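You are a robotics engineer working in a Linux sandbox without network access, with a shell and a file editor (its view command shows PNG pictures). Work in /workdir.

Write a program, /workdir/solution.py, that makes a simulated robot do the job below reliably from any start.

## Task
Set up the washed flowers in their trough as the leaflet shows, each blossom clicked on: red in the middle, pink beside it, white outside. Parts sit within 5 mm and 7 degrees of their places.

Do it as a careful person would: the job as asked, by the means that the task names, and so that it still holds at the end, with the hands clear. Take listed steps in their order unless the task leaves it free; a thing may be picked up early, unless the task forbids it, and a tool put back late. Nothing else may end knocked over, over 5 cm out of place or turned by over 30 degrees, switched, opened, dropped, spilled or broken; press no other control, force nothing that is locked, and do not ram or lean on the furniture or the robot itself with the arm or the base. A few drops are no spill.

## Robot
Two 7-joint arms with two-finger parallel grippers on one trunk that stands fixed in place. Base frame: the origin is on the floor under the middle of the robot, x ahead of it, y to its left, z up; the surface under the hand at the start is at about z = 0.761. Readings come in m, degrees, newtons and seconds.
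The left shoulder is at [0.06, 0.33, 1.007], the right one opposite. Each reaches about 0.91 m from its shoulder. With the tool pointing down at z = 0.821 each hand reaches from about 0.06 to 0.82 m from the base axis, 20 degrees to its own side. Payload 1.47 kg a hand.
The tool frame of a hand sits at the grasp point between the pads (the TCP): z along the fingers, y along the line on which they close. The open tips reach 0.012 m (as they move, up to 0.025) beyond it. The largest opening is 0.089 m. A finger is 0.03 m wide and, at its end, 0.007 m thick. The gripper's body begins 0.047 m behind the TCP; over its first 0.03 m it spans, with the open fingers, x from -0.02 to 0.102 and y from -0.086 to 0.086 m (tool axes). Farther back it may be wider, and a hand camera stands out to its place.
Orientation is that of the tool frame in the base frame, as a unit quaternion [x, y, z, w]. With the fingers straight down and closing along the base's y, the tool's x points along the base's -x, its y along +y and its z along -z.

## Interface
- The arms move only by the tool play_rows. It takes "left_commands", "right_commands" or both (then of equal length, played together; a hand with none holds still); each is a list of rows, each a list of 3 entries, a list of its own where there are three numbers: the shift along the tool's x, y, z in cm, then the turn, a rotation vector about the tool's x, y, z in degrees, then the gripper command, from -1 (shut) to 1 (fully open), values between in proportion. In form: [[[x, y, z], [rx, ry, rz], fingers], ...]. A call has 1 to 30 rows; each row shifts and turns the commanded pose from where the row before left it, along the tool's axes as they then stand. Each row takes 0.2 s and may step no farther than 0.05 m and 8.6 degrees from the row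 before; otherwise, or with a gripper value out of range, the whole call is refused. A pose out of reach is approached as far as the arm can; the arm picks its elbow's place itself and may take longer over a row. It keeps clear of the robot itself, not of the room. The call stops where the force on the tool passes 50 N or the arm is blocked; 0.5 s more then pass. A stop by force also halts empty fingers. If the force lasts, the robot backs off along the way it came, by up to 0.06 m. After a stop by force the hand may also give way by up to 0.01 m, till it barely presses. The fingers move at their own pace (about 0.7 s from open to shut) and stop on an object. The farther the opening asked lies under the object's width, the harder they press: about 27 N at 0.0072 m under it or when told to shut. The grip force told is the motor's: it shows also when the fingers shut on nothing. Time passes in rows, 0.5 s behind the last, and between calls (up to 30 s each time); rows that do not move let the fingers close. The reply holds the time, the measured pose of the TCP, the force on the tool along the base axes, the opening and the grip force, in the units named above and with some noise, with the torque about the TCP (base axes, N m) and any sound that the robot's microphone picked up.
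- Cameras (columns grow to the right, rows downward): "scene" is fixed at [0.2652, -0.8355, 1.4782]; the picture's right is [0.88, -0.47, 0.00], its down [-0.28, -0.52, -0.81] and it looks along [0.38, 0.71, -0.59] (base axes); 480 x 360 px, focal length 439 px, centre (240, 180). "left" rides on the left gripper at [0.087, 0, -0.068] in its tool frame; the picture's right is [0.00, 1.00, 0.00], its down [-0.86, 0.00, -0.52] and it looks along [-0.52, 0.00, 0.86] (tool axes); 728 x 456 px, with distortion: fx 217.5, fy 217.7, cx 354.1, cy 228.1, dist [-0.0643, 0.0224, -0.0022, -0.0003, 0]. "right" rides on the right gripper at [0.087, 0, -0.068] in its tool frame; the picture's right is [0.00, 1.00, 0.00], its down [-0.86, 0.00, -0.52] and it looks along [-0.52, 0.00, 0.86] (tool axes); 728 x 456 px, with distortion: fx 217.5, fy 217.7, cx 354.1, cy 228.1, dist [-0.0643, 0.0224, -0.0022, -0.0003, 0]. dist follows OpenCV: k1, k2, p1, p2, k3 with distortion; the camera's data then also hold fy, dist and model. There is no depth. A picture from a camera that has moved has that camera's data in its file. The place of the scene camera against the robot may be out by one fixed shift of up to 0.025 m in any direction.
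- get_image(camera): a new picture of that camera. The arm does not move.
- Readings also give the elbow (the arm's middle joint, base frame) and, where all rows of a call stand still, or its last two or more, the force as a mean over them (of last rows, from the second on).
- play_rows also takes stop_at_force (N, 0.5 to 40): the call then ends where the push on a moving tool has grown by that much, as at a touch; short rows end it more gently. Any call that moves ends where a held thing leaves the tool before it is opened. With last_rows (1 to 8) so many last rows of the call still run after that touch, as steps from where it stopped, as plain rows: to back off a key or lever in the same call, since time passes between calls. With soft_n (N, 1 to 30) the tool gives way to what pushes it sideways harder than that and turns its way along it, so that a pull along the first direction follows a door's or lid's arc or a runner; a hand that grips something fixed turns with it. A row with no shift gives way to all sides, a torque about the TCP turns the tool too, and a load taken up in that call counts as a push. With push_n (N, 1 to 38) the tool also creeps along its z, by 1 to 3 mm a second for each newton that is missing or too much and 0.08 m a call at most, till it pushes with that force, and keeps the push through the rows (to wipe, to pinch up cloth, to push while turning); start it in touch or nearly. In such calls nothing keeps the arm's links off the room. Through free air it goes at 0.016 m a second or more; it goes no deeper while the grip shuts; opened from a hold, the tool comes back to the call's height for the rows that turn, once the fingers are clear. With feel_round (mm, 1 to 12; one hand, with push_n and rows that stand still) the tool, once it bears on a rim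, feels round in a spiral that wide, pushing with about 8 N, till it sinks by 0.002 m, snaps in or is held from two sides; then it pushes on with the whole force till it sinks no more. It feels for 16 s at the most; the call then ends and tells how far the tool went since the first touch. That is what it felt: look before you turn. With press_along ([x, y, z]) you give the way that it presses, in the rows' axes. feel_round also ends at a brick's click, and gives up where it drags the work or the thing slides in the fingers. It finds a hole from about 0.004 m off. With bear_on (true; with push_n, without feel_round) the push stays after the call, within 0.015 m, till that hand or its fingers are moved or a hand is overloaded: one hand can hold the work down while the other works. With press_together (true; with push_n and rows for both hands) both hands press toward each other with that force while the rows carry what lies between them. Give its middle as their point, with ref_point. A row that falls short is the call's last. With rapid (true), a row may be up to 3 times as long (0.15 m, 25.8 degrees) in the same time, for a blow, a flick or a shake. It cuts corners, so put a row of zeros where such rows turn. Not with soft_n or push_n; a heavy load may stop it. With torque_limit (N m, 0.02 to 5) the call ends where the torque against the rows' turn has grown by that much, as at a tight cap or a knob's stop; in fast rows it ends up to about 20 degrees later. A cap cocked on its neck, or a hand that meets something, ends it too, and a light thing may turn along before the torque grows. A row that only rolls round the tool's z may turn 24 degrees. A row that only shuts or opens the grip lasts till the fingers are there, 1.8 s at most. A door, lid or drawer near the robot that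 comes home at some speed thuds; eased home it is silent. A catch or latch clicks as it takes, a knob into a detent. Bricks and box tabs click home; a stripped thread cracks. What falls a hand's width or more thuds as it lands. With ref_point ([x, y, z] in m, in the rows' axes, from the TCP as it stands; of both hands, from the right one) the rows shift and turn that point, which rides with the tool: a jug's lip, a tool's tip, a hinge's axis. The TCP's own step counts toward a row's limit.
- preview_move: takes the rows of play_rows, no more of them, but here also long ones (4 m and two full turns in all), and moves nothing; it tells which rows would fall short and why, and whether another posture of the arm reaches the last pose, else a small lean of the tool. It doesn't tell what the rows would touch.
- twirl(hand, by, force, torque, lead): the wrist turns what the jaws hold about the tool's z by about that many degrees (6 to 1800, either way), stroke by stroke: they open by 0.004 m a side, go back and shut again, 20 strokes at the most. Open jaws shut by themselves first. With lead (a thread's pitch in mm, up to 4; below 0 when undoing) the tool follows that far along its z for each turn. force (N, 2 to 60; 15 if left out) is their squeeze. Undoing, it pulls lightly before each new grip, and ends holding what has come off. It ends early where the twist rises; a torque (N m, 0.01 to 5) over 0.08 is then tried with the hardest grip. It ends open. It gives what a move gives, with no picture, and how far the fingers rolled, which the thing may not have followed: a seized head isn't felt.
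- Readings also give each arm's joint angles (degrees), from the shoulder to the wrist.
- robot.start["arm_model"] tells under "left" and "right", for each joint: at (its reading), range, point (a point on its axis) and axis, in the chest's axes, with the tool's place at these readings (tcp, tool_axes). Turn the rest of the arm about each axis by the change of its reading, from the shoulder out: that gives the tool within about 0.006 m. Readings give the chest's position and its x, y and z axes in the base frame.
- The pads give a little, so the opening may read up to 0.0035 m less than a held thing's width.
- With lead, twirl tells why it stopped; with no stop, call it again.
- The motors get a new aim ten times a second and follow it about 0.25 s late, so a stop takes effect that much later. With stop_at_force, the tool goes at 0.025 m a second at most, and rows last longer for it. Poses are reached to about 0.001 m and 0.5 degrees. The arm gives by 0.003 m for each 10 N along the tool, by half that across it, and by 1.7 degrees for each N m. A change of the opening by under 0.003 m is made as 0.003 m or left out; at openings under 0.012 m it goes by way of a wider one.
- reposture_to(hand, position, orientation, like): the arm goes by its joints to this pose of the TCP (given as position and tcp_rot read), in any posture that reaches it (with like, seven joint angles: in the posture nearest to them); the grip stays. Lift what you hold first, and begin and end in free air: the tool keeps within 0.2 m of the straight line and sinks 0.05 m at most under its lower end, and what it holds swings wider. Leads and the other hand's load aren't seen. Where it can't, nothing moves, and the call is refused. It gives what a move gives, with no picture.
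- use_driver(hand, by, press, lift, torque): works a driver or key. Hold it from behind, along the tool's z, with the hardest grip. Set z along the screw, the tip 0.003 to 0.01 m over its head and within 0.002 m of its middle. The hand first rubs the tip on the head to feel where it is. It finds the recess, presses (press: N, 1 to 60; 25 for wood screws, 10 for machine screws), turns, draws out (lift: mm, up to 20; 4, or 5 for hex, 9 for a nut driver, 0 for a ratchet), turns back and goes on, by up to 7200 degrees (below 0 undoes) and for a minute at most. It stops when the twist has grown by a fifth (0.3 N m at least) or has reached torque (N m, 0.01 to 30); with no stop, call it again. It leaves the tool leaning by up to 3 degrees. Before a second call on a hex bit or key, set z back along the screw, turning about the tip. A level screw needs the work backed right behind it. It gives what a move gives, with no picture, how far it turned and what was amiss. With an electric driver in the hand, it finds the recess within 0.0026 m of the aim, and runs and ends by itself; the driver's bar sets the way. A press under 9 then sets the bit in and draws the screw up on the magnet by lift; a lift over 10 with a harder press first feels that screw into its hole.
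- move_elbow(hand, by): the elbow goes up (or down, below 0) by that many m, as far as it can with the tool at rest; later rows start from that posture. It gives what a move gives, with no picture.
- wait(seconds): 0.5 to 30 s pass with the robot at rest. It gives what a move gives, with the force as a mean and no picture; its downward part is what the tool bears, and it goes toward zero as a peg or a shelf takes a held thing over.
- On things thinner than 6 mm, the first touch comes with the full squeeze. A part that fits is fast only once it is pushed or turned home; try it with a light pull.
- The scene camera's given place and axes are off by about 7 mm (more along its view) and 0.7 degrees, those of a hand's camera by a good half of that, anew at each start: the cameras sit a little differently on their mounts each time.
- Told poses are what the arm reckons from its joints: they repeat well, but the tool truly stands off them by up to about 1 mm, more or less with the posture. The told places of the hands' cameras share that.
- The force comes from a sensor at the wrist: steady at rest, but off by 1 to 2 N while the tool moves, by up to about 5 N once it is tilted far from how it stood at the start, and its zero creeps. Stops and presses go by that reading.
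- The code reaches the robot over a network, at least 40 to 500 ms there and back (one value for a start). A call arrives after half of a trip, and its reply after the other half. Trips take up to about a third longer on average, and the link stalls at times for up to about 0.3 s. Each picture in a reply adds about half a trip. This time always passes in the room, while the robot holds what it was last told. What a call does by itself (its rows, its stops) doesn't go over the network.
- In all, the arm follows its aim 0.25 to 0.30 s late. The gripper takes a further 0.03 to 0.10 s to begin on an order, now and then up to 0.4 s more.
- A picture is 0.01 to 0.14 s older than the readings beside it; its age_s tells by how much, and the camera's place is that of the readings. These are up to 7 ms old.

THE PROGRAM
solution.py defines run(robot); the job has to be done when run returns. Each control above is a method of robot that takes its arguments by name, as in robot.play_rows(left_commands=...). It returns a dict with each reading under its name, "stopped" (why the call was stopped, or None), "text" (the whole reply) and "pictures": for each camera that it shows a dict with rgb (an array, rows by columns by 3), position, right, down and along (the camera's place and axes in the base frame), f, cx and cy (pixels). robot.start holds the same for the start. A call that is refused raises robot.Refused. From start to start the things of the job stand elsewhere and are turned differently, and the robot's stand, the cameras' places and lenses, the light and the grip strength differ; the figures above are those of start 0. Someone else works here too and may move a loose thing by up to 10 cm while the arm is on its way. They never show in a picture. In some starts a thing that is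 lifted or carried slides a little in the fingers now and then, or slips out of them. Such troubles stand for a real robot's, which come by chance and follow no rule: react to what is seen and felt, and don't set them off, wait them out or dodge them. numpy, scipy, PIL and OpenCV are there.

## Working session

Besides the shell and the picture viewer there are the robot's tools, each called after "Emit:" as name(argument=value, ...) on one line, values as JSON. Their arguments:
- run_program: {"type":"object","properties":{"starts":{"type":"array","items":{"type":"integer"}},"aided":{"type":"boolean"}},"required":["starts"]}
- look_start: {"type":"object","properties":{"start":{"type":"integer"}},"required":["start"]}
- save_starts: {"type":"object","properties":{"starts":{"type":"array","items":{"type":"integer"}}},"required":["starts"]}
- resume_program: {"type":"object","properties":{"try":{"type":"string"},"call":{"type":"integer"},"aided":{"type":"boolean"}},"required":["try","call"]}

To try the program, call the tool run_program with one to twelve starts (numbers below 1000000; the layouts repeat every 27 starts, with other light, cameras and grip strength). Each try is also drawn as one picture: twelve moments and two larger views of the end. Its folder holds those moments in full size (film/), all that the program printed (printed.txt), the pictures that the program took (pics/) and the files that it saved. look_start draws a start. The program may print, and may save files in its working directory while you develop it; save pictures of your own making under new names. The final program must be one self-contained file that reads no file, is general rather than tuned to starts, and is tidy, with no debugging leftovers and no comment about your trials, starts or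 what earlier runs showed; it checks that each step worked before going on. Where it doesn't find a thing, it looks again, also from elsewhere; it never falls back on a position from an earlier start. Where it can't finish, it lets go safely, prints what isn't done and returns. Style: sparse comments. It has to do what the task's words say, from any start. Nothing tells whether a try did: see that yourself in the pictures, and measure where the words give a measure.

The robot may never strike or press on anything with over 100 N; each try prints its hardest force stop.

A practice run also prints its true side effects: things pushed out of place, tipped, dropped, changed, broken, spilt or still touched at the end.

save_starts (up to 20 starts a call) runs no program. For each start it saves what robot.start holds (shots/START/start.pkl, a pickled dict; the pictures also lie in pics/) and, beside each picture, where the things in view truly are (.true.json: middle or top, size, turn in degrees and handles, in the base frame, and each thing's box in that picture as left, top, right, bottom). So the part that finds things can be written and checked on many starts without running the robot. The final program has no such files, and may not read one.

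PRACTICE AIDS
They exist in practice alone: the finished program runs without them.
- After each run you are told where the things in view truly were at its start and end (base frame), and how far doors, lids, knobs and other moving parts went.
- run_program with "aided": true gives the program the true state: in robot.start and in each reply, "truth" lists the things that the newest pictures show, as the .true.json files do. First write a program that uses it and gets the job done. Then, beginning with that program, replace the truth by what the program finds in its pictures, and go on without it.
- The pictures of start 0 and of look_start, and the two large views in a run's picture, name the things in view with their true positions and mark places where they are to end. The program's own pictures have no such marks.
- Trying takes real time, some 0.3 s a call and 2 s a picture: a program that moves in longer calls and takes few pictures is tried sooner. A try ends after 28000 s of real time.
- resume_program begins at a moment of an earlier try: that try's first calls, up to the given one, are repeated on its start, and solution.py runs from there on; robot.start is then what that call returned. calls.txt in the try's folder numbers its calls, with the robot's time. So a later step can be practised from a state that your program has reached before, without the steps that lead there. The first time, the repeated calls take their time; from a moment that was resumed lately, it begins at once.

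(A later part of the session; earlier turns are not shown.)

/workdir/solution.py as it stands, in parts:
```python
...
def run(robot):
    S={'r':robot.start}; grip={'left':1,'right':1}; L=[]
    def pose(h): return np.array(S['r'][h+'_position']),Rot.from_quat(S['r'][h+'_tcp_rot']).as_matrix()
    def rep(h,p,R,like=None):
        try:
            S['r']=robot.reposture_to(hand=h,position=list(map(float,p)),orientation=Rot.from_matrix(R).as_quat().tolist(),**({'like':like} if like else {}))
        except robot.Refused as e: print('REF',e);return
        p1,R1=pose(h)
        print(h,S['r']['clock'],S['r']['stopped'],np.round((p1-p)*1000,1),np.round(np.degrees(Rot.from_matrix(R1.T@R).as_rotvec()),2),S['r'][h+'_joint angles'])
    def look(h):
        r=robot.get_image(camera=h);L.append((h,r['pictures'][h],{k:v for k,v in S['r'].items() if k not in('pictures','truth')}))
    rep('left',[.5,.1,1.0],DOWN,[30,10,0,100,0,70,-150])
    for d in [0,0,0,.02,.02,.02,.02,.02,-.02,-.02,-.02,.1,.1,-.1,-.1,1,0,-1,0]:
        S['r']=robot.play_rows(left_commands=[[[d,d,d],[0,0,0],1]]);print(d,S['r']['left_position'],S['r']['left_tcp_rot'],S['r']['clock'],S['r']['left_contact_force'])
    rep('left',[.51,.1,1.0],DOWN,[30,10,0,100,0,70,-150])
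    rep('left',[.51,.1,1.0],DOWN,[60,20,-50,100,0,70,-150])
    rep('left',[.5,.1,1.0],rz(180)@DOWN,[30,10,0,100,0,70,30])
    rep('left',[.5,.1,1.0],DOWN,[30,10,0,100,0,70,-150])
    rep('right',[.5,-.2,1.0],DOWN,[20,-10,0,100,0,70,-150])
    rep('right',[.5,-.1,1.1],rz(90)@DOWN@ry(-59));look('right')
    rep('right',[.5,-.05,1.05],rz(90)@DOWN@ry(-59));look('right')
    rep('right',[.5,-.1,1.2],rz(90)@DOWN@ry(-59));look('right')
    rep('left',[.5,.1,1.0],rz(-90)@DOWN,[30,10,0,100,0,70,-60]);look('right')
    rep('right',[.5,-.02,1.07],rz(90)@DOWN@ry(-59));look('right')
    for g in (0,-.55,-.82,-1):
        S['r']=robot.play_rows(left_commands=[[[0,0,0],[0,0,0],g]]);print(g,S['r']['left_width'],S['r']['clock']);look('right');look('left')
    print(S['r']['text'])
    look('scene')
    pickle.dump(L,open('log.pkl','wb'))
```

```bash
cd /workdir/runs/004_start0; ls; head -14 printed.txt; python3 - <<'E'
import cv2,glob,numpy as np,pickle
from scipy.spatial.transform import Rotation as Rot
L=pickle.load(open(glob.glob('**/log.pkl',recursive=True)[0],'rb'))
def proj(c,P):
    d=P-np.array(c['position']);x=d@c['right'];y=d@c['down'];z=d@c['along']
    x=x/z;y=y/z
    k1,k2,p1,p2,k3=c['dist'];r=x*x+y*y;g=1+k1*r+k2*r*r+k3*r**3
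    x,y=x*g+2*p1*x*y+p2*(r+2*x*x),y*g+p1*(r+2*y*y)+2*p2*x*y
    return np.stack([c['f']*x+c['cx'],c.get('fy',c['f'])*y+c['cy']],-1)
for h,c,r in L[:9]:
    R=Rot.from_quat(r[h+'_tcp_rot']).as_matrix();print(h,(R.T@(c['position']-r[h+'_position'])).round(4),(R.T@c['along']).round(4))
ims=[]
for i,ax in ((1,0),(0,0),(2,0),(3,1),(4,1),(5,1),(7,1),(9,1)):
    h,c,r=L[i];R=Rot.from_quat(r['left_tcp_rot']).as_matrix();p=np.array(r['left_position'])
    u,v=np.meshgrid(np.arange(-240,240)*.0005,np.arange(-600,80)*.0005)
    uv=proj(c,p+u[...,None]*R[:,ax]+v[...,None]*R[:,2]).astype(np.float32)
    im=cv2.remap(c['rgb'][...,::-1].copy(),uv[...,0],uv[...,1],cv2.INTER_CUBIC)
    im=(255*(im/255)**.7).astype(np.uint8)
    for a in range(0,480,40):
        for b in range(0,680,40): cv2.circle(im,(a,b),2 if (a==240 or (b%200==0)) else 1,(0,0,255) if a==240 or b==600 else (0,255,0),-1)
    ims.append(im)
cv2.imwrite('/workdir/v/a.png',np.vstack([np.hstack(ims[:4]),np.hstack(ims[4:])]))
E
```

```text
calls.txt
film
film.png
log.pkl
pics
printed.txt
solution.py
left 1.3 None [ 0.5  0.2 -0.7] [ 0.   -0.11  0.11] [30.9, 4.1, -3.4, 106.7, 0.3, 69.3, -152.6]
0 [0.5001, 0.0998, 0.9996] [0.0, 1.0, 0.0, 0.0] 2.2 [0.3, 0.0, 0.3]
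0 [0.5002, 0.0998, 0.9996] [0.0, 1.0, 0.0, 0.0] 3.1 [0.2, -0.1, 0.3]
0 [0.5002, 0.0998, 0.9996] [0.0, 1.0, 0.0, 0.0] 4.1 [0.3, -0.2, 0.2]
0.02 [0.5002, 0.0998, 0.9996] [0.0, 1.0, 0.0, 0.0] 5.0 [0.3, -0.2, 0.3]
0.02 [0.4991, 0.1003, 0.9997] [0.0, 1.0, 0.0, 0.0] 5.9 [0.1, -0.3, 0.4]
0.02 [0.4992, 0.1002, 0.9998] [0.0, 1.0, 0.0, 0.0] 6.8 [0.3, -0.2, 0.3]
0.02 [0.4992, 0.1002, 0.9998] [0.0, 1.0, 0.0, 0.0] 7.8 [0.3, -0.2, 0.3]
0.02 [0.499, 0.1019, 0.9986] [-0.001, 1.0, 0.0, 0.0] 8.7 [-0.1, 0.0, 0.2]
-0.02 [0.4993, 0.1001, 0.9989] [0.0, 1.0, 0.0, 0.0] 9.6 [0.0, -0.1, 0.2]
-0.02 [0.4992, 0.1003, 0.9999] [0.0, 1.0, 0.0, 0.0] 10.5 [0.0, 0.0, 0.2]
-0.02 [0.4992, 0.1004, 0.9998] [0.0, 1.0, 0.0, 0.0] 11.5 [-0.1, 0.0, 0.3]
0.1 [0.4989, 0.1018, 0.9984] [-0.001, 1.0, 0.0, 0.0] 12.4 [-0.1, -0.1, 0.1]
0.1 [0.4979, 0.1021, 0.9977] [0.0, 1.0, 0.0, 0.0] 13.3 [0.1, -0.3, -0.1]
right [ 0.0856  0.0008 -0.0667] [-0.5166  0.0009  0.8563]
right [ 0.0858  0.0001 -0.0666] [-5.168e-01  8.000e-04  8.561e-01]
right [ 0.0852  0.0002 -0.0667] [-0.5168  0.0025  0.8561]
right [ 0.0856  0.0002 -0.0666] [-0.517   0.0011  0.856 ]
right [ 0.0852  0.0007 -0.067 ] [-5.142e-01 -5.000e-04  8.577e-01]
right [ 0.0858  0.0004 -0.0665] [-0.518   0.0017  0.8554]
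left [ 0.0867  0.0004 -0.0681] [-5.177e-01 -3.000e-04  8.556e-01]
right [ 0.0858  0.0004 -0.0665] [-0.518   0.0017  0.8554]
left [ 0.0867  0.0004 -0.0681] [-5.177e-01 -2.000e-04  8.556e-01]
```

View /workdir/v/a.png

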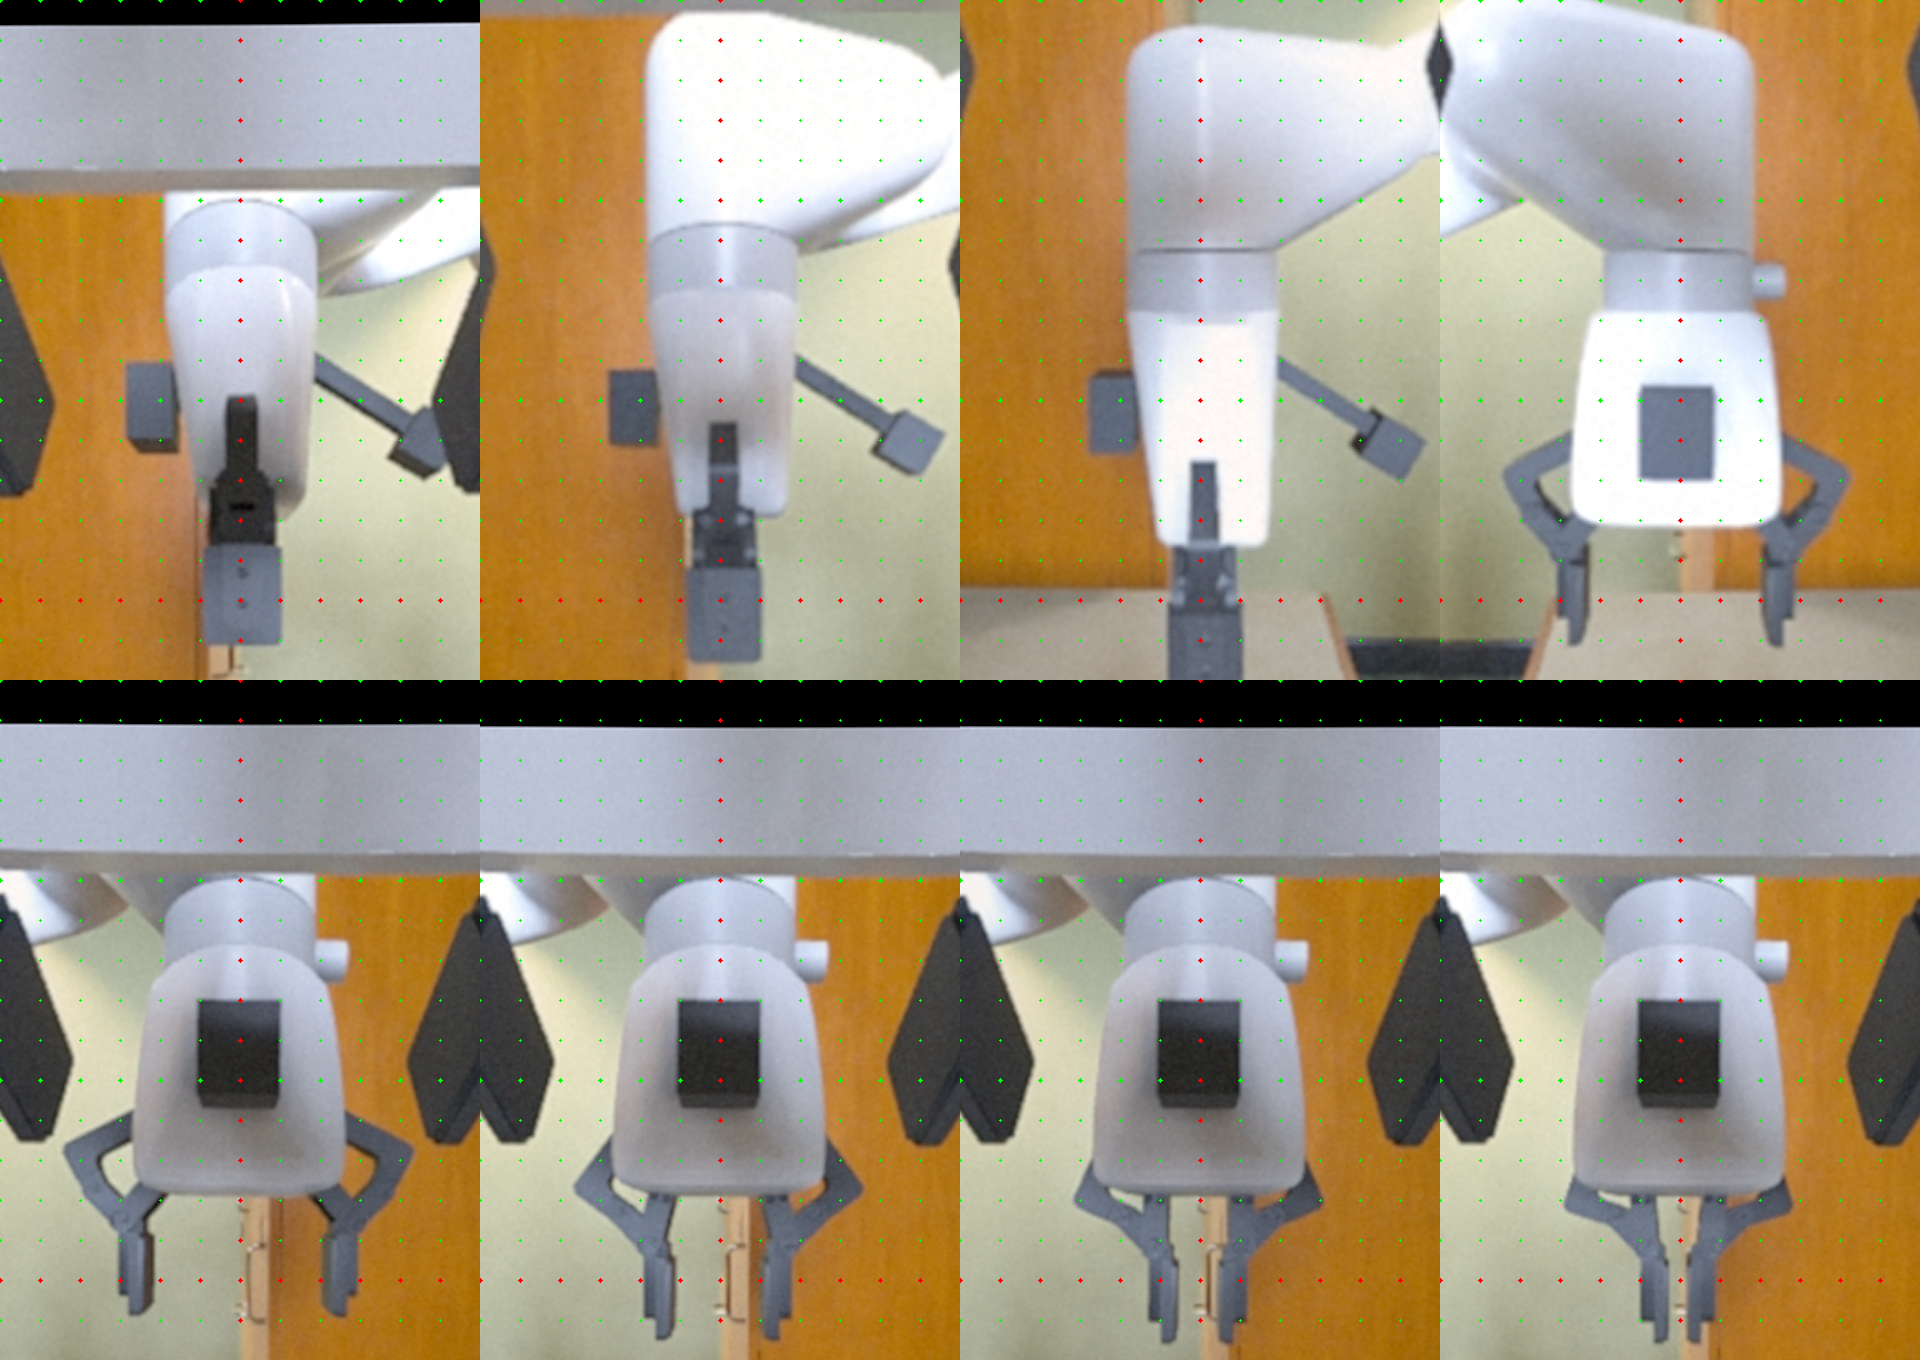

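```bash
mkdir -p /workdir/src; cd /workdir/src; cat > 10_geometry.py <<'E'
"""Builds the flower arrangement: holder into the trough, five stems, then five blossoms."""
from itertools import combinations, product

import cv2
import numpy as np
from scipy import ndimage
from scipy.optimize import least_squares
from scipy.spatial.transform import Rotation

MM = 0.001
X, Y, Z = np.eye(3)
DOWN = np.diag([-1.0, 1.0, -1.0])
norm = np.linalg.norm


class Setback(Exception):
    """A step did not work out; it may be tried again."""


# ---------------------------------------------------------------- geometry

def unit(v):
    v = np.asarray(v, float)
    return v / np.maximum(norm(v, axis=-1, keepdims=True), 1e-12)


def across(v, axis):
    return v - np.sum(v * axis, -1, keepdims=True) * axis


def angle(a, b):
    return np.degrees(np.arccos(np.clip(unit(a) @ unit(b), -1, 1)))


def turn(axis, degrees):
    return Rotation.from_rotvec(np.radians(degrees) * axis).as_matrix()


def pose(rotation=np.eye(3), position=(0, 0, 0)):
    frame = np.eye(4)
    frame[:3, :3], frame[:3, 3] = rotation, position
    return frame


def flat_pose(x, y, z, yaw):
    return pose(turn(Z, yaw), (x, y, z))


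def axis_pose(position, axis, towards=X):
    """A frame with its z along the axis and its x as near to `towards` as can be."""
    z = unit(axis)
    x = across(towards, z)
    x = unit(x if norm(x) > 0.05 else across(np.roll(towards, 1), z))
    return pose(np.column_stack([x, np.cross(z, x), z]), position)


def inverse(frame):
    return pose(frame[:3, :3].T, -frame[:3, :3].T @ frame[:3, 3])


def apply(frame, points):
    return np.asarray(points, float) @ frame[:3, :3].T + frame[:3, 3]


def shifted(frame, by):
    return pose(frame[:3, :3], frame[:3, 3] + by)


def nudged(frame, step):
    """Moves a frame along its own axes by three millimetres and three degrees."""
    step = np.asarray(step, float)
    return frame @ pose(Rotation.from_rotvec(step[3:], degrees=True).as_matrix(), step[:3] * MM)


def step_between(a, b):
    change = inverse(a) @ b
    return change[:3, 3], Rotation.from_matrix(change[:3, :3]).as_rotvec(degrees=True)


def balls_along(a, b, radius, count):
    return np.column_stack([np.linspace(a, b, count), np.full(count, radius)])


def moved_balls(frame, balls):
    return np.column_stack([apply(frame, balls[:, :3]), balls[:, 3]])


class Obstacles:
    """Boxes (frame, half sizes) and balls (x, y, z, radius)."""

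    def __init__(self, boxes=(), balls=()):
        self.boxes = list(boxes)
        self.balls = np.vstack([np.zeros((0, 4)), *balls])

    def plus(self, *balls):
        return Obstacles(self.boxes, [self.balls, *balls])

    def gaps(self, balls):
        flat = balls.reshape(-1, 4)
        centres, gap = flat[:, :3], np.ones(len(flat))
        for frame, half in self.boxes:
            outside = np.abs(apply(inverse(frame), centres)) - half
            gap = np.minimum(gap, norm(np.maximum(outside, 0), axis=1) + np.minimum(outside.max(1), 0))
        if len(self.balls):
            own = self.balls[:, :3]
            squares = (centres ** 2).sum(1)[:, None] + (own ** 2).sum(1) - 2 * centres @ own.T
            gap = np.minimum(gap, (np.sqrt(np.maximum(squares, 0)) - self.balls[:, 3]).min(1))
        return (gap - flat[:, 3]).reshape(balls.shape[:-1])

    def gap(self, balls):
        return self.gaps(balls).min(-1)
E
cat > 20_arm.py <<'E'
# ---------------------------------------------------------------- arms

FULL_OPENING = 0.0888
LENS = np.array([0.087, 0.0, -0.068])


def tip_reach(opening):
    """How far the finger tips stand beyond the TCP; the fingers swing on 55 mm links."""
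    return np.sqrt(0.055 ** 2 - (opening / 2 - 0.009) ** 2) - 0.030


def finger_balls(opening):
    half, tip, balls = opening / 2 / MM, tip_reach(opening) / MM, []
    for side in (-1, 1):
        balls += [(x, side * (half + 3.5), tip - back, 3.5) for x in np.linspace(-13, 13, 6) for back in (3, 8)]
        balls += [(x, side * (half + 6.5), tip - back, 6.5) for x in (-10, 0, 10) for back in (15, 25, 36)]
        balls += [(0, side * (half + out), tip - back, 11) for out, back in ((11, 52), (23, 66), (34, 76))]
    return np.array(balls) * MM


BODY_BALLS = MM * np.array(
    [(x, y, -55, 9) for x in (-14, 14) for y in (-42, -21, 0, 21, 42)]
    + [(0, y, -75, 27) for y in (-25, 0, 25)] + [(0, y, -110, 34) for y in (-16, 16)]
    + [(0, 0, z, 46) for z in (-150, -200, -250)] + [(-40, 0, z, 22) for z in (-88, -106)]
    + [(94, y, -79, 19) for y in (-8, 8)] + [(50, 0, -108, 10), (68, 0, -96, 10)], float)


def hand_balls(opening):
    return np.vstack([finger_balls(opening), BODY_BALLS])


class Kinematics:
    def __init__(self, start, side):
        model = start["arm_model"][side]
        chest = pose(np.array(start["chest axes"]).T, start["chest position"])
        self.zero, self.range = np.array(model["at"]), np.array(model["range"])
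        self.points = apply(chest, model["point"])
        self.axes = unit(np.array(model["axis"]) @ chest[:3, :3].T)
        self.tool = chest @ pose(np.array(model["tool_axes"]).T, model["tcp"])

    def forward(self, joints):
        """Tool frames, joint points and joint axes for rows of joint angles."""
        change = np.radians(np.atleast_2d(joints) - self.zero)
        frames = np.tile(np.eye(4), (len(change), 1, 1))
        points, axes = [], []
        for by, point, axis in zip(change.T, self.points, self.axes):
            points.append(frames[:, :3, :3] @ point + frames[:, :3, 3])
            axes.append(frames[:, :3, :3] @ axis)
            cross, by = np.cross(np.eye(3), axis), by[:, None, None]
            link = np.tile(np.eye(4), (len(change), 1, 1))
            link[:, :3, :3] += np.sin(by) * cross + (1 - np.cos(by)) * (cross @ cross)
            link[:, :3, 3] = point - link[:, :3, :3] @ point
            frames = frames @ link
        return frames @ self.tool, np.stack(points, 1), np.stack(axes, 1)

    def solve(self, targets, seeds, rounds=30):
        """Joint angles for the targets, and each posture's strain (infinite where it fails)."""
        targets, joints = np.array(targets), np.array(seeds, float)
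        for _ in range(rounds):
            frames, points, axes = self.forward(joints)
            twist = Rotation.from_matrix(targets[:, :3, :3] @ frames[:, :3, :3].transpose(0, 2, 1)).as_rotvec()
            error = np.hstack([4 * (targets[:, :3, 3] - frames[:, :3, 3]), twist])
            effect = np.concatenate([4 * np.cross(axes, frames[:, None, :3, 3] - points), axes], 2)
            square = effect.transpose(0, 2, 1) @ effect
            step = np.degrees(effect @ np.linalg.solve(square + 2e-3 * np.eye(6), error[..., None]))[..., 0]
            joints += step / np.maximum(1, np.abs(step).max(1, keepdims=True) / 25)
        middle = self.range.mean(1)
        joints = (joints - middle + 180) % 360 - 180 + middle
        room = np.minimum(joints - self.range[:, 0], self.range[:, 1] - joints).min(1)
        agility = np.sqrt(np.maximum(np.linalg.eigvalsh(square)[:, 0], 0))
        elbow = points[:, 3, 2] - points[:, 0, 2]
        strain = (np.maximum(0, 25 - room) / 15 + np.maximum(0, 0.25 - agility) * 10
                  + np.maximum(0, 0.2 - elbow) * 6)
        return joints, np.where((norm(error, axis=1) < 2e-3) & (room > 5) & (agility > 0.06), strain, np.inf)

    def postures(self, targets):
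        """Solves each target from several elbow and wrist postures; one row for each target."""
        targets = np.array(targets)
        way = targets[:, :3, 3] - 0.25 * targets[:, :3, 2] - self.points[0]
        heading = np.degrees(np.arctan2(way[:, 1], way[:, 0])) * np.sign(self.axes[0, 2])
        arms = [(0, 10, 0), (-50, 35, 50), (50, 30, -50), (60, -30, -60)]
        wrists = [(0, 60, 0), (0, 60, 170), (90, 50, 90), (-90, 50, -90)]
        seeds = np.tile(np.array([(*a, 105, *w) for a in arms for w in wrists], float), (len(targets), 1, 1))
        seeds[..., 0] += heading[:, None]
        joints, strain = self.solve(np.repeat(targets, seeds.shape[1], 0), seeds.reshape(-1, 7))
        strain = strain + np.abs(joints[:, 2]) / 150 + (joints[:, 5] < 0) * 0.5
        return joints.reshape(seeds.shape), strain.reshape(seeds.shape[:2])

    def balls(self, joints, carried):
        """The arm and what its tool frame carries, for rows of joint angles."""
        frames, points, _ = self.forward(joints)
        hand = carried[:, :3] @ frames[:, :3, :3].transpose(0, 2, 1) + frames[:, None, :3, 3]
        links = np.concatenate([np.linspace(points[:, 1], points[:, 3], 4, axis=1),
                                np.linspace(points[:, 3], points[:, 5], 6, axis=1)[:, 1:]], 1)
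        radii = np.concatenate([carried[:, 3], np.full(links.shape[1], 0.07)])
        centres = np.concatenate([hand, links], 1)
        return np.concatenate([centres, np.broadcast_to(radii[:, None], (*centres.shape[:2], 1))], 2)


class Arm:
    def __init__(self, robot, side, readings):
        self.robot, self.side, self.readings = robot, side, readings
        self.kinematics = Kinematics(robot.start, side)
        self.aim = self.frame
        self.opening = self.width
        self.lens_fix = np.eye(4)
        self.load = np.zeros((0, 4))
        self.other = None

    def reading(self, name):
        return np.array(self.readings[f"{self.side}_{name}"], float)

    @property
    def frame(self):
        return pose(Rotation.from_quat(self.reading("tcp_rot")).as_matrix(), self.reading("position"))

    @property
    def joints(self):
        return self.reading("joint angles")

    @property
    def width(self):
        return float(self.reading("width"))

    @property
    def force(self):
        return self.reading("contact_force")

    def balls(self, joints=None):
        carried = np.vstack([hand_balls(self.width), self.load])
        return self.kinematics.balls(self.joints if joints is None else joints, carried)

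    def look(self):
        picture = self.robot.get_image(camera=self.side)["pictures"][self.side]
        return View(picture, self)

    def play(self, rows, **options):
        reply = self.robot.play_rows(**{f"{self.side}_commands": rows}, **options)
        self.readings.update(reply)
        if reply["stopped"] or "push_n" in options or "soft_n" in options:
            self.aim = self.frame
        return reply

    def row(self, shift=(0, 0, 0), twist=(0, 0, 0)):
        fingers = float(np.clip(2 * self.opening / FULL_OPENING - 1, -1, 1))
        return [[100 * float(v) for v in shift], [float(v) for v in twist], fingers]

    def grip(self, opening):
        self.opening = opening
        return self.play([self.row()] * 2)

    def line(self, target, pace=0.02, **options):
        """Moves straight to the target, by `pace` metres a row."""
        shift, twist = step_between(self.aim, target)
        count = int(np.clip(np.ceil(max(norm(shift) / pace, norm(twist) / 5)), 1, 30))
        rows = [self.row(Rotation.from_rotvec(-twist * i / count, degrees=True).apply(shift / count), twist / count)
                for i in range(count)]
        before, self.aim = self.aim, target
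        try:
            return self.play(rows, **options)
        except self.robot.Refused as refusal:
            self.aim = before
            raise Setback(f"a move was refused ({refusal})")

    def reachable(self, targets, world, margin=0.008):
        """The best clear posture for each target, and its cost."""
        joints, cost = self.kinematics.postures(targets)
        cost = cost + (np.abs(joints - self.joints) @ [1, 1, 1, 1, 1, 1, 0.4]) / 500
        valid = np.isfinite(cost)
        if valid.any():
            cost[valid] += np.where(world.gap(self.balls(joints[valid])) > margin, 0, np.inf)
        best = cost.argmin(1)
        return joints[np.arange(len(best)), best], cost.min(1)

    def route(self, goal, world):
        """Joint-space waypoints to the goal that keep clear of the world and of the other arm."""
        start, other = self.joints, Obstacles(balls=self.other.balls() + [0, 0, 0, 0.01])

        def gaps(joints):
            balls = self.balls(joints)
            return np.minimum(world.gaps(balls), other.gaps(balls))

        wanted = np.minimum(0.018, gaps([start, goal]).min(0) - 0.002)

        def clear(a, b):
            path = np.linspace(a, b, int(np.abs(b - a).max() / 3) + 3)
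            return (gaps(path[len(path) // 8::4]) > wanted).all() and (gaps(path) > wanted).all()

        if clear(start, goal):
            return [goal]
        random = np.random.default_rng(0)
        for shares, spread in product(([0.5], [0.0, 1.0], [0.0, 0.5, 1.0]), (0.08, 0.16)):
            seeds = np.tile([start + share * (goal - start) for share in shares], (16, 1))
            targets = self.kinematics.forward(seeds)[0]
            detours = spread * random.uniform((-1.2, -0.8, 0), (0.3, 0.8, 1.4), (len(seeds), 3))
            targets[:, :3, 3] += detours
            vias = self.kinematics.solve(targets, seeds, 12)[0]
            vias = np.clip(vias, *(self.kinematics.range + [6, -6]).T).reshape(16, -1, 7)
            for index in np.argsort(norm(detours.reshape(16, -1), axis=1)):
                path = [start, *vias[index], goal]
                if all(clear(a, b) for a, b in zip(path, path[1:])):
                    return path[1:]
        return None

    def swing(self, joints, target=None):
        """Goes by the joints, in pieces over which the tool's way is nearly straight."""
        frames = self.kinematics.forward(np.linspace(self.joints, joints, 9))[0]
        bulge = frames[:, :3, 3] - np.linspace(frames[0, :3, 3], frames[-1, :3, 3], 9)
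        if norm(bulge, axis=1).max() > 0.1 or bulge[:, 2].min() < -0.03:
            self.swing((self.joints + joints) / 2)
            return self.swing(joints, target)
        target = frames[-1] if target is None else target
        try:
            reply = self.robot.reposture_to(hand=self.side, position=target[:3, 3].tolist(), like=joints.tolist(),
                                            orientation=Rotation.from_matrix(target[:3, :3]).as_quat().tolist())
        except self.robot.Refused as refusal:
            raise Setback(f"a move was refused ({refusal})")
        self.readings.update(reply)
        self.aim = self.frame if reply["stopped"] else target
        if reply["stopped"]:
            raise Setback(f"a move was stopped ({reply['stopped']})")

    def travel(self, targets, world, joints=None):
        """Goes to the handiest of the targets, earlier ones preferred."""
        if joints is None:
            beside = world.plus(self.other.balls()[0] + [0, 0, 0, 0.02])
            joints, cost = self.reachable(targets, beside)
        else:
            cost = np.zeros(len(targets))
        cost = cost + 0.15 * np.arange(len(targets))
        for index in np.argsort(cost)[:4]:
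            path = self.route(joints[index], world) if np.isfinite(cost[index]) else None
            if path is not None:
                for via in path[:-1]:
                    self.swing(via)
                return self.swing(path[-1], targets[index])
        raise Setback(f"the {self.side} arm has no clear way")


def viewpoint(target, distance, heading, lean):
    """A tool frame that shows the target above the fingers; `lean` tips the tool forward."""
    rotation = turn(Z, heading) @ DOWN @ turn(Y, -lean)
    return pose(rotation, target - rotation @ (LENS + distance * unit([-0.26, 0, 0.97])))
E
cat > 30_view.py <<'E'
class View:
    def __init__(self, picture, arm):
        self.picture = picture
E
cat > ../dev_log.py <<'E'
import pickle as _pickle, time as _time
_LOG = []
_look = Arm.look
def _logged_look(self, *a, **k):
    import sys
    reply = self.robot.get_image(camera=self.side)
    pic = reply["pictures"][self.side]
    f = sys._getframe(1); tag = []
    while f and len(tag) < 4: tag.append(f.f_code.co_name); f = f.f_back
    _LOG.append(dict(side=self.side, pic=pic, fix=self.lens_fix.copy(), tag=tag, truth=reply.get("truth"),
                     readings={k: v for k, v in self.readings.items() if k not in ("pictures", "truth", "text")}))
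    print(f"  [view {len(_LOG)-1} {self.side} {'<'.join(tag[:3])}]")
    return View(pic, self)
Arm.look = _logged_look
_run = run
def run(robot):
    t = _time.time(); c = _time.process_time()
    try:
        _run(robot)
    finally:
        _pickle.dump(_LOG, open("log.pkl", "wb"))
        print("real", round(_time.time() - t), "cpu", round(_time.process_time() - c), "views", len(_LOG))
E
cat > ../exp1.py <<'E'
def run(robot):
    rd=dict(robot.start); L=Arm(robot,'left',rd); R=Arm(robot,'right',rd); L.other=R; R.other=L
    world=Obstacles([(flat_pose(.8,0,.5,0),np.array([.55,1,.4])),(flat_pose(1.0,0,.5,0),np.array([.3,1,.55]))])
    _sw=Arm.swing
    def sw(self,j,t=None):
        _sw(self,j,t); print('   ',self.side,rd['clock'],j.round(),np.abs(self.joints-j).max().round(1))
    Arm.swing=sw
    def go(a,T):
        try: a.travel(T,world); a.look()
        except Setback as e: print('SETBACK',e)
    go(R,[viewpoint(np.array([.56,-.25,.77]),.38,h,5) for h in (-20,-35)])
    go(L,[viewpoint(np.array([.58,.12,.77]),.38,h,5) for h in (5,20)])
    tr=[t for t in robot.get_image(camera='left')['truth'] if t['name']=='flower trough'][0]
    yaw=tr['yaw']+90; B=flat_pose(*tr['centre'][:2],tr['foot_top_z'][0],yaw)
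    world=Obstacles([(B@flat_pose(0.2,0,-.2,0),np.array([.42,1,.28])),(B@flat_pose(.45,-.2,0,0),np.array([.3,.45,.28])),(B@flat_pose(-.03,.25,0,0),np.array([.06,.1,.17]))])
    def v(a,t,d,h,l):
        go(a,[viewpoint(apply(B,t),d,yaw+h+dh,l+dl) for dl in (0,12,25) for dh in (0,15,-15)])
    v(L,(0,0,.045),.2,5,-8); L.grip(.02); L.look(); L.grip(0); L.look()
    v(L,(-.05,0,.02),.26,5,30)
    v(L,(-.05,.1,0),.29,-80,5)
    v(L,(-.05,.3,0),.29,-100,-5)
    v(L,(-.05,.33,0),.29,30,0)
    v(L,(-.12,.2,0),.29,10,-10)
    v(L,(.02,.2,0),.29,10,-10)
    go(L,[viewpoint(np.array([.5,.35,.77]),.38,h,5) for h in (35,50)])
    v(R,(0,0,.045),.2,-5,-8); R.grip(.02); R.look(); R.grip(0); R.look()
    v(R,(-.05,-.1,.02),.26,80,5)
    v(R,(-.06,-.2,.02),.27,-15,-10)
    v(R,(-.06,-.33,.02),.27,-30,-5)
    v(R,(-.06,-.27,.02),.25,-25,40)
    v(R,(-.06,-.27,.02),.25,45,40)
E
cd ..; cat src/10* src/20* src/30* exp1.py dev_log.py > solution.py
```

```text
(no output)
```

Emit:
run_program(starts=[0,4], aided=true)

```text
start 0: the program ran to its end; ended at 68 s after 42 calls; force stops 0; side effects: none; picture: runs/005_start0/film.png
truly, at the start (base frame, m): stem holder middle [0.45, -0.111, 0.807], turned -71.0 degrees; leafy stem middle [0.385, 0.097, 0.774], turned 71.0 degrees; leafy stem middle [0.612, 0.154, 0.781], turned 165.0 degrees; leafy stem middle [0.461, 0.175, 0.781], turned -101.0 degrees; leafy stem middle [0.518, 0.145, 0.783], turned -39.0 degrees; leafy stem middle [0.411, 0.158, 0.779], turned 81.0 degrees; white blossom middle [0.544, -0.299, 0.788], turned 163.0 degrees; pink blossom middle [0.496, -0.235, 0.788], turned -88.0 degrees; red blossom middle [0.608, -0.375, 0.788], turned 33.0 degrees; pink blossom middle [0.584, -0.192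, 0.788], turned -88.0 degrees; white blossom middle [0.438, -0.32, 0.788], turned -145.0 degrees; flower board middle [0.513, -0.024, 0.78], turned -88.0 degrees; flower trough middle [0.573, -0.022, 0.791], turned -88.0 degrees; flower leaflet middle [0.791, -0.374, 0.893], turned -88.0 degrees
truly, at the end (base frame, m): stem holder middle [0.45, -0.111, 0.807], turned -71.0 degrees; leafy stem middle [0.385, 0.097, 0.774], turned 71.0 degrees; leafy stem middle [0.612, 0.154, 0.781], turned 165.0 degrees; leafy stem middle [0.461, 0.175, 0.781], turned -101.0 degrees; leafy stem middle [0.518, 0.145, 0.783], turned -39.0 degrees; leafy stem middle [0.411, 0.158, 0.779], turned 81.0 degrees; white blossom middle [0.544, -0.299, 0.788], turned 163.0 degrees; pink blossom middle [0.496, -0.235, 0.788], turned -88.0 degrees; red blossom middle [0.608, -0.375, 0.788], turned 33.0 degrees; pink blossom middle [0.584, -0.192, 0.788], turned -88.0 degrees; white blossom middle [0.438, -0.32, 0.788], turned -145.0 degrees; flower leaflet middle [0.791, -0.374, 0.893], turned -88.0 degrees; flower trough middle [0.573, -0.022, 0.791], turned -88.0 degrees; flower board middle [0.513, -0.024, 0.78], turned -88.0 degrees
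    right 2.4 [  13.   -5.   -0.  107.   -3.   74. -147.] 1.9
  [view 0 right go<run<run]
    left 4.7 [  28.    6.   -3.   95.   -2.   75. -150.] 1.6
  [view 1 left go<run<run]
    left 7.6 [  38.   33.   -6.   76.    1.   68. -140.] 2.3
  [view 2 left go<v<run]
  [view 3 left run<run<<module>]
  [view 4 left run<run<<module>]
    left 13.6 [ 50.   3.   1. 122. -37.  45. -98.] 1.0
  [view 5 left go<v<run]
    left 19.2 [ 24.   7.   3. 107.   4.  63. 127.] 6.4
  [view 6 left go<v<run]
    left 21.9 [ 17.  -3.  -4. 118.  -6.  65.  97.] 5.2
  [view 7 left go<v<run]
    left 28.7 [   5.   -2.   -2.  117.   -0.   65. -146.] 13.3
  [view 8 left go<v<run]
    left 31.0 [  17.    2.   -2.  112.    7.   74. -141.] 6.8
  [view 9 left go<v<run]
    left 33.8 [  13.   30.   -3.   74.    8.   84. -145.] 1.1
  [view 10 left go<v<run]
    left 36.8 [   3.  -17.   -1.  119.   -3.   74. -142.] 0.4
  [view 11 left go<run<run]
    right 39.5 [  34.   28.   -5.   84.   -0.   64. -147.] 1.3
  [view 12 right go<v<run]
  [view 13 right run<run<<module>]
  [view 14 right run<run<<module>]
    right 50.6 [ 27.   6.  -5. 110.   5.  62. 118.] 2.6
  [view 15 right go<v<run]
    right 57.0 [   6.   14.    1.   97.    6.   78. -147.] 1.0
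  [view 16 right go<v<run]
    right 59.2 [  -4.    7.   -3.  106.    3.   71. -145.] 2.1
  [view 17 right go<v<run]
    right 62.7 [ 32. -20.  -3. 150. -56.  47. -75.] 1.3
  [view 18 right go<v<run]
    right 65.4 [  4. -20.   1. 150.   0.  47.  -0.] 0.2
    right 67.8 [-23. -20.   3. 150.  56.  47.  75.] 0.7
    right 67.8 [-23. -20.   3. 150.  56.  47.  75.] 0.7
  [view 19 right go<v<run]
real 79 cpu 1 views 20

start 4: the program ran to its end; ended at 60 s after 42 calls; force stops 0; side effects: none; picture: runs/005_start4/film.png
truly, at the start (base frame, m): stem holder middle [0.591, -0.007, 0.816], turned -90.0 degrees; leafy stem middle [0.759, 0.386, 0.782], turned 67.0 degrees; leafy stem middle [0.605, 0.125, 0.79], turned 47.0 degrees; leafy stem middle [0.568, 0.11, 0.795], turned 164.0 degrees; leafy stem middle [0.52, 0.018, 0.785], turned -32.0 degrees; leafy stem middle [0.615, 0.335, 0.79], turned 100.0 degrees; white blossom middle [0.708, -0.256, 0.797], turned -89.0 degrees; pink blossom middle [0.521, -0.276, 0.797], turned 96.0 degrees; red blossom middle [0.729, -0.355, 0.797], turned 7.0 degrees; pink blossom middle [0.641, -0.193, 0.797], turned -59.0 degrees; white blossom middle [0.619, -0.297, 0.797], turned -89.0 degrees; flower board middle [0.641, -0.006, 0.789], turned -89.0 degrees; flower trough middle [0.701, -0.006, 0.8], turned -89.0 degrees
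truly, at the end (base frame, m): stem holder middle [0.591, -0.007, 0.816], turned -90.0 degrees; leafy stem middle [0.759, 0.386, 0.782], turned 67.0 degrees; leafy stem middle [0.605, 0.125, 0.79], turned 47.0 degrees; leafy stem middle [0.568, 0.11, 0.795], turned 164.0 degrees; leafy stem middle [0.52, 0.018, 0.785], turned -32.0 degrees; leafy stem middle [0.615, 0.335, 0.79], turned 100.0 degrees; white blossom middle [0.708, -0.256, 0.797], turned -89.0 degrees; pink blossom middle [0.521, -0.276, 0.797], turned 96.0 degrees; red blossom middle [0.729, -0.355, 0.797], turned 7.0 degrees; pink blossom middle [0.641, -0.193, 0.797], turned -59.0 degrees; white blossom middle [0.619, -0.297, 0.797], turned -89.0 degrees; flower leaflet middle [0.892, -0.368, 0.902], turned -87.0 degrees; flower trough middle [0.701, -0.006, 0.8], turned -89.0 degrees; flower board middle [0.641, -0.006, 0.789], turned -89.0 degrees
    right 6.2 [  13.   -5.    0.  107.   -3.   74. -147.] 7.9
  [view 0 right go<run<run]
    left 7.6 [  28.    6.   -3.   95.   -2.   75. -150.] 1.0
  [view 1 left go<run<run]
    left 9.5 [  35.   43.   -8.   62.   -5.   61. -142.] 2.5
  [view 2 left go<v<run]
  [view 3 left run<run<<module>]
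  [view 4 left run<run<<module>]
    left 14.2 [  34.   16.    5.  105.  -34.   42. -113.] 0.5
  [view 5 left go<v<run]
    left 19.7 [ 16.  30.   6.  73.   2.  75. 121.] 0.9
  [view 6 left go<v<run]
    left 21.2 [ 9. 22. -0. 85. -5. 73. 91.] 1.5
  [view 7 left go<v<run]
    left 26.9 [   3.   24.   -4.   81.    2.   75. -150.] 1.7
  [view 8 left go<v<run]
    left 28.8 [  12.   27.   -3.   76.    7.   85. -146.] 2.0
  [view 9 left go<v<run]
    left 30.0 [  10.   22.    5.   85.   -3.   71. -145.] 0.5
    left 31.9 [   7.   21.   10.   91.  -13.   56. -147.] 0.7
  [view 10 left go<v<run]
    left 33.5 [   3.  -17.   -1.  119.   -3.   74. -142.] 0.4
  [view 11 left go<run<run]
    right 35.3 [  34.   41.   -8.   66.   -5.   59. -145.] 2.4
  [view 12 right go<v<run]
  [view 13 right run<run<<module>]
  [view 14 right run<run<<module>]
    right 44.4 [ 15.  32.   6.  72.   1.  74. 119.] 2.8
  [view 15 right go<v<run]
    right 50.5 [  -0.   26.   16.   80.   -8.   74. -150.] 0.8
  [view 16 right go<v<run]
    right 52.5 [ -14.   36.   17.   64.   -7.   86. -149.] 0.7
  [view 17 right go<v<run]
    right 55.7 [ 10.  -5.   5. 137. -59.  28. -92.] 7.8
  [view 18 right go<v<run]
    right 60.0 [-12.   0.   1. 129.  56.  41.  82.] 2.6
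  [view 19 right go<v<run]
real 71 cpu 1 views 20
```

```bash
cd /workdir; df -h . | tail -1; du -sh runs/*; free -g
```

```text
/dev/vda        252G  1.6G   80G   2% /
14M	runs/003_start0
25M	runs/004_start0
35M	runs/005_start0
35M	runs/005_start4
               total        used        free      shared  buff/cache   available
Mem:               3           0           3           0           0           3
Swap:              0           0           0
```

```bash
cd /workdir; python3 - <<'E'
s=open('dev_log.py').read()
s=s.replace("_LOG = []","""_LOG = []
_say = print
_NOTES = []
def print(*a, **k):
    line = " ".join(str(x) for x in a)
    with open("notes.txt", "a") as f: f.write(line + "\\n")
    if not line.startswith(" "): _NOTES.append(line)""").replace('''        print("real"''','''        _say("\\n".join(_NOTES)[-700:])
        _say("real"''')
open('dev_log.py','w').write(s)
E
cat src/10* src/20* src/30* exp1.py dev_log.py > solution.py
```

```text
(no output)
```

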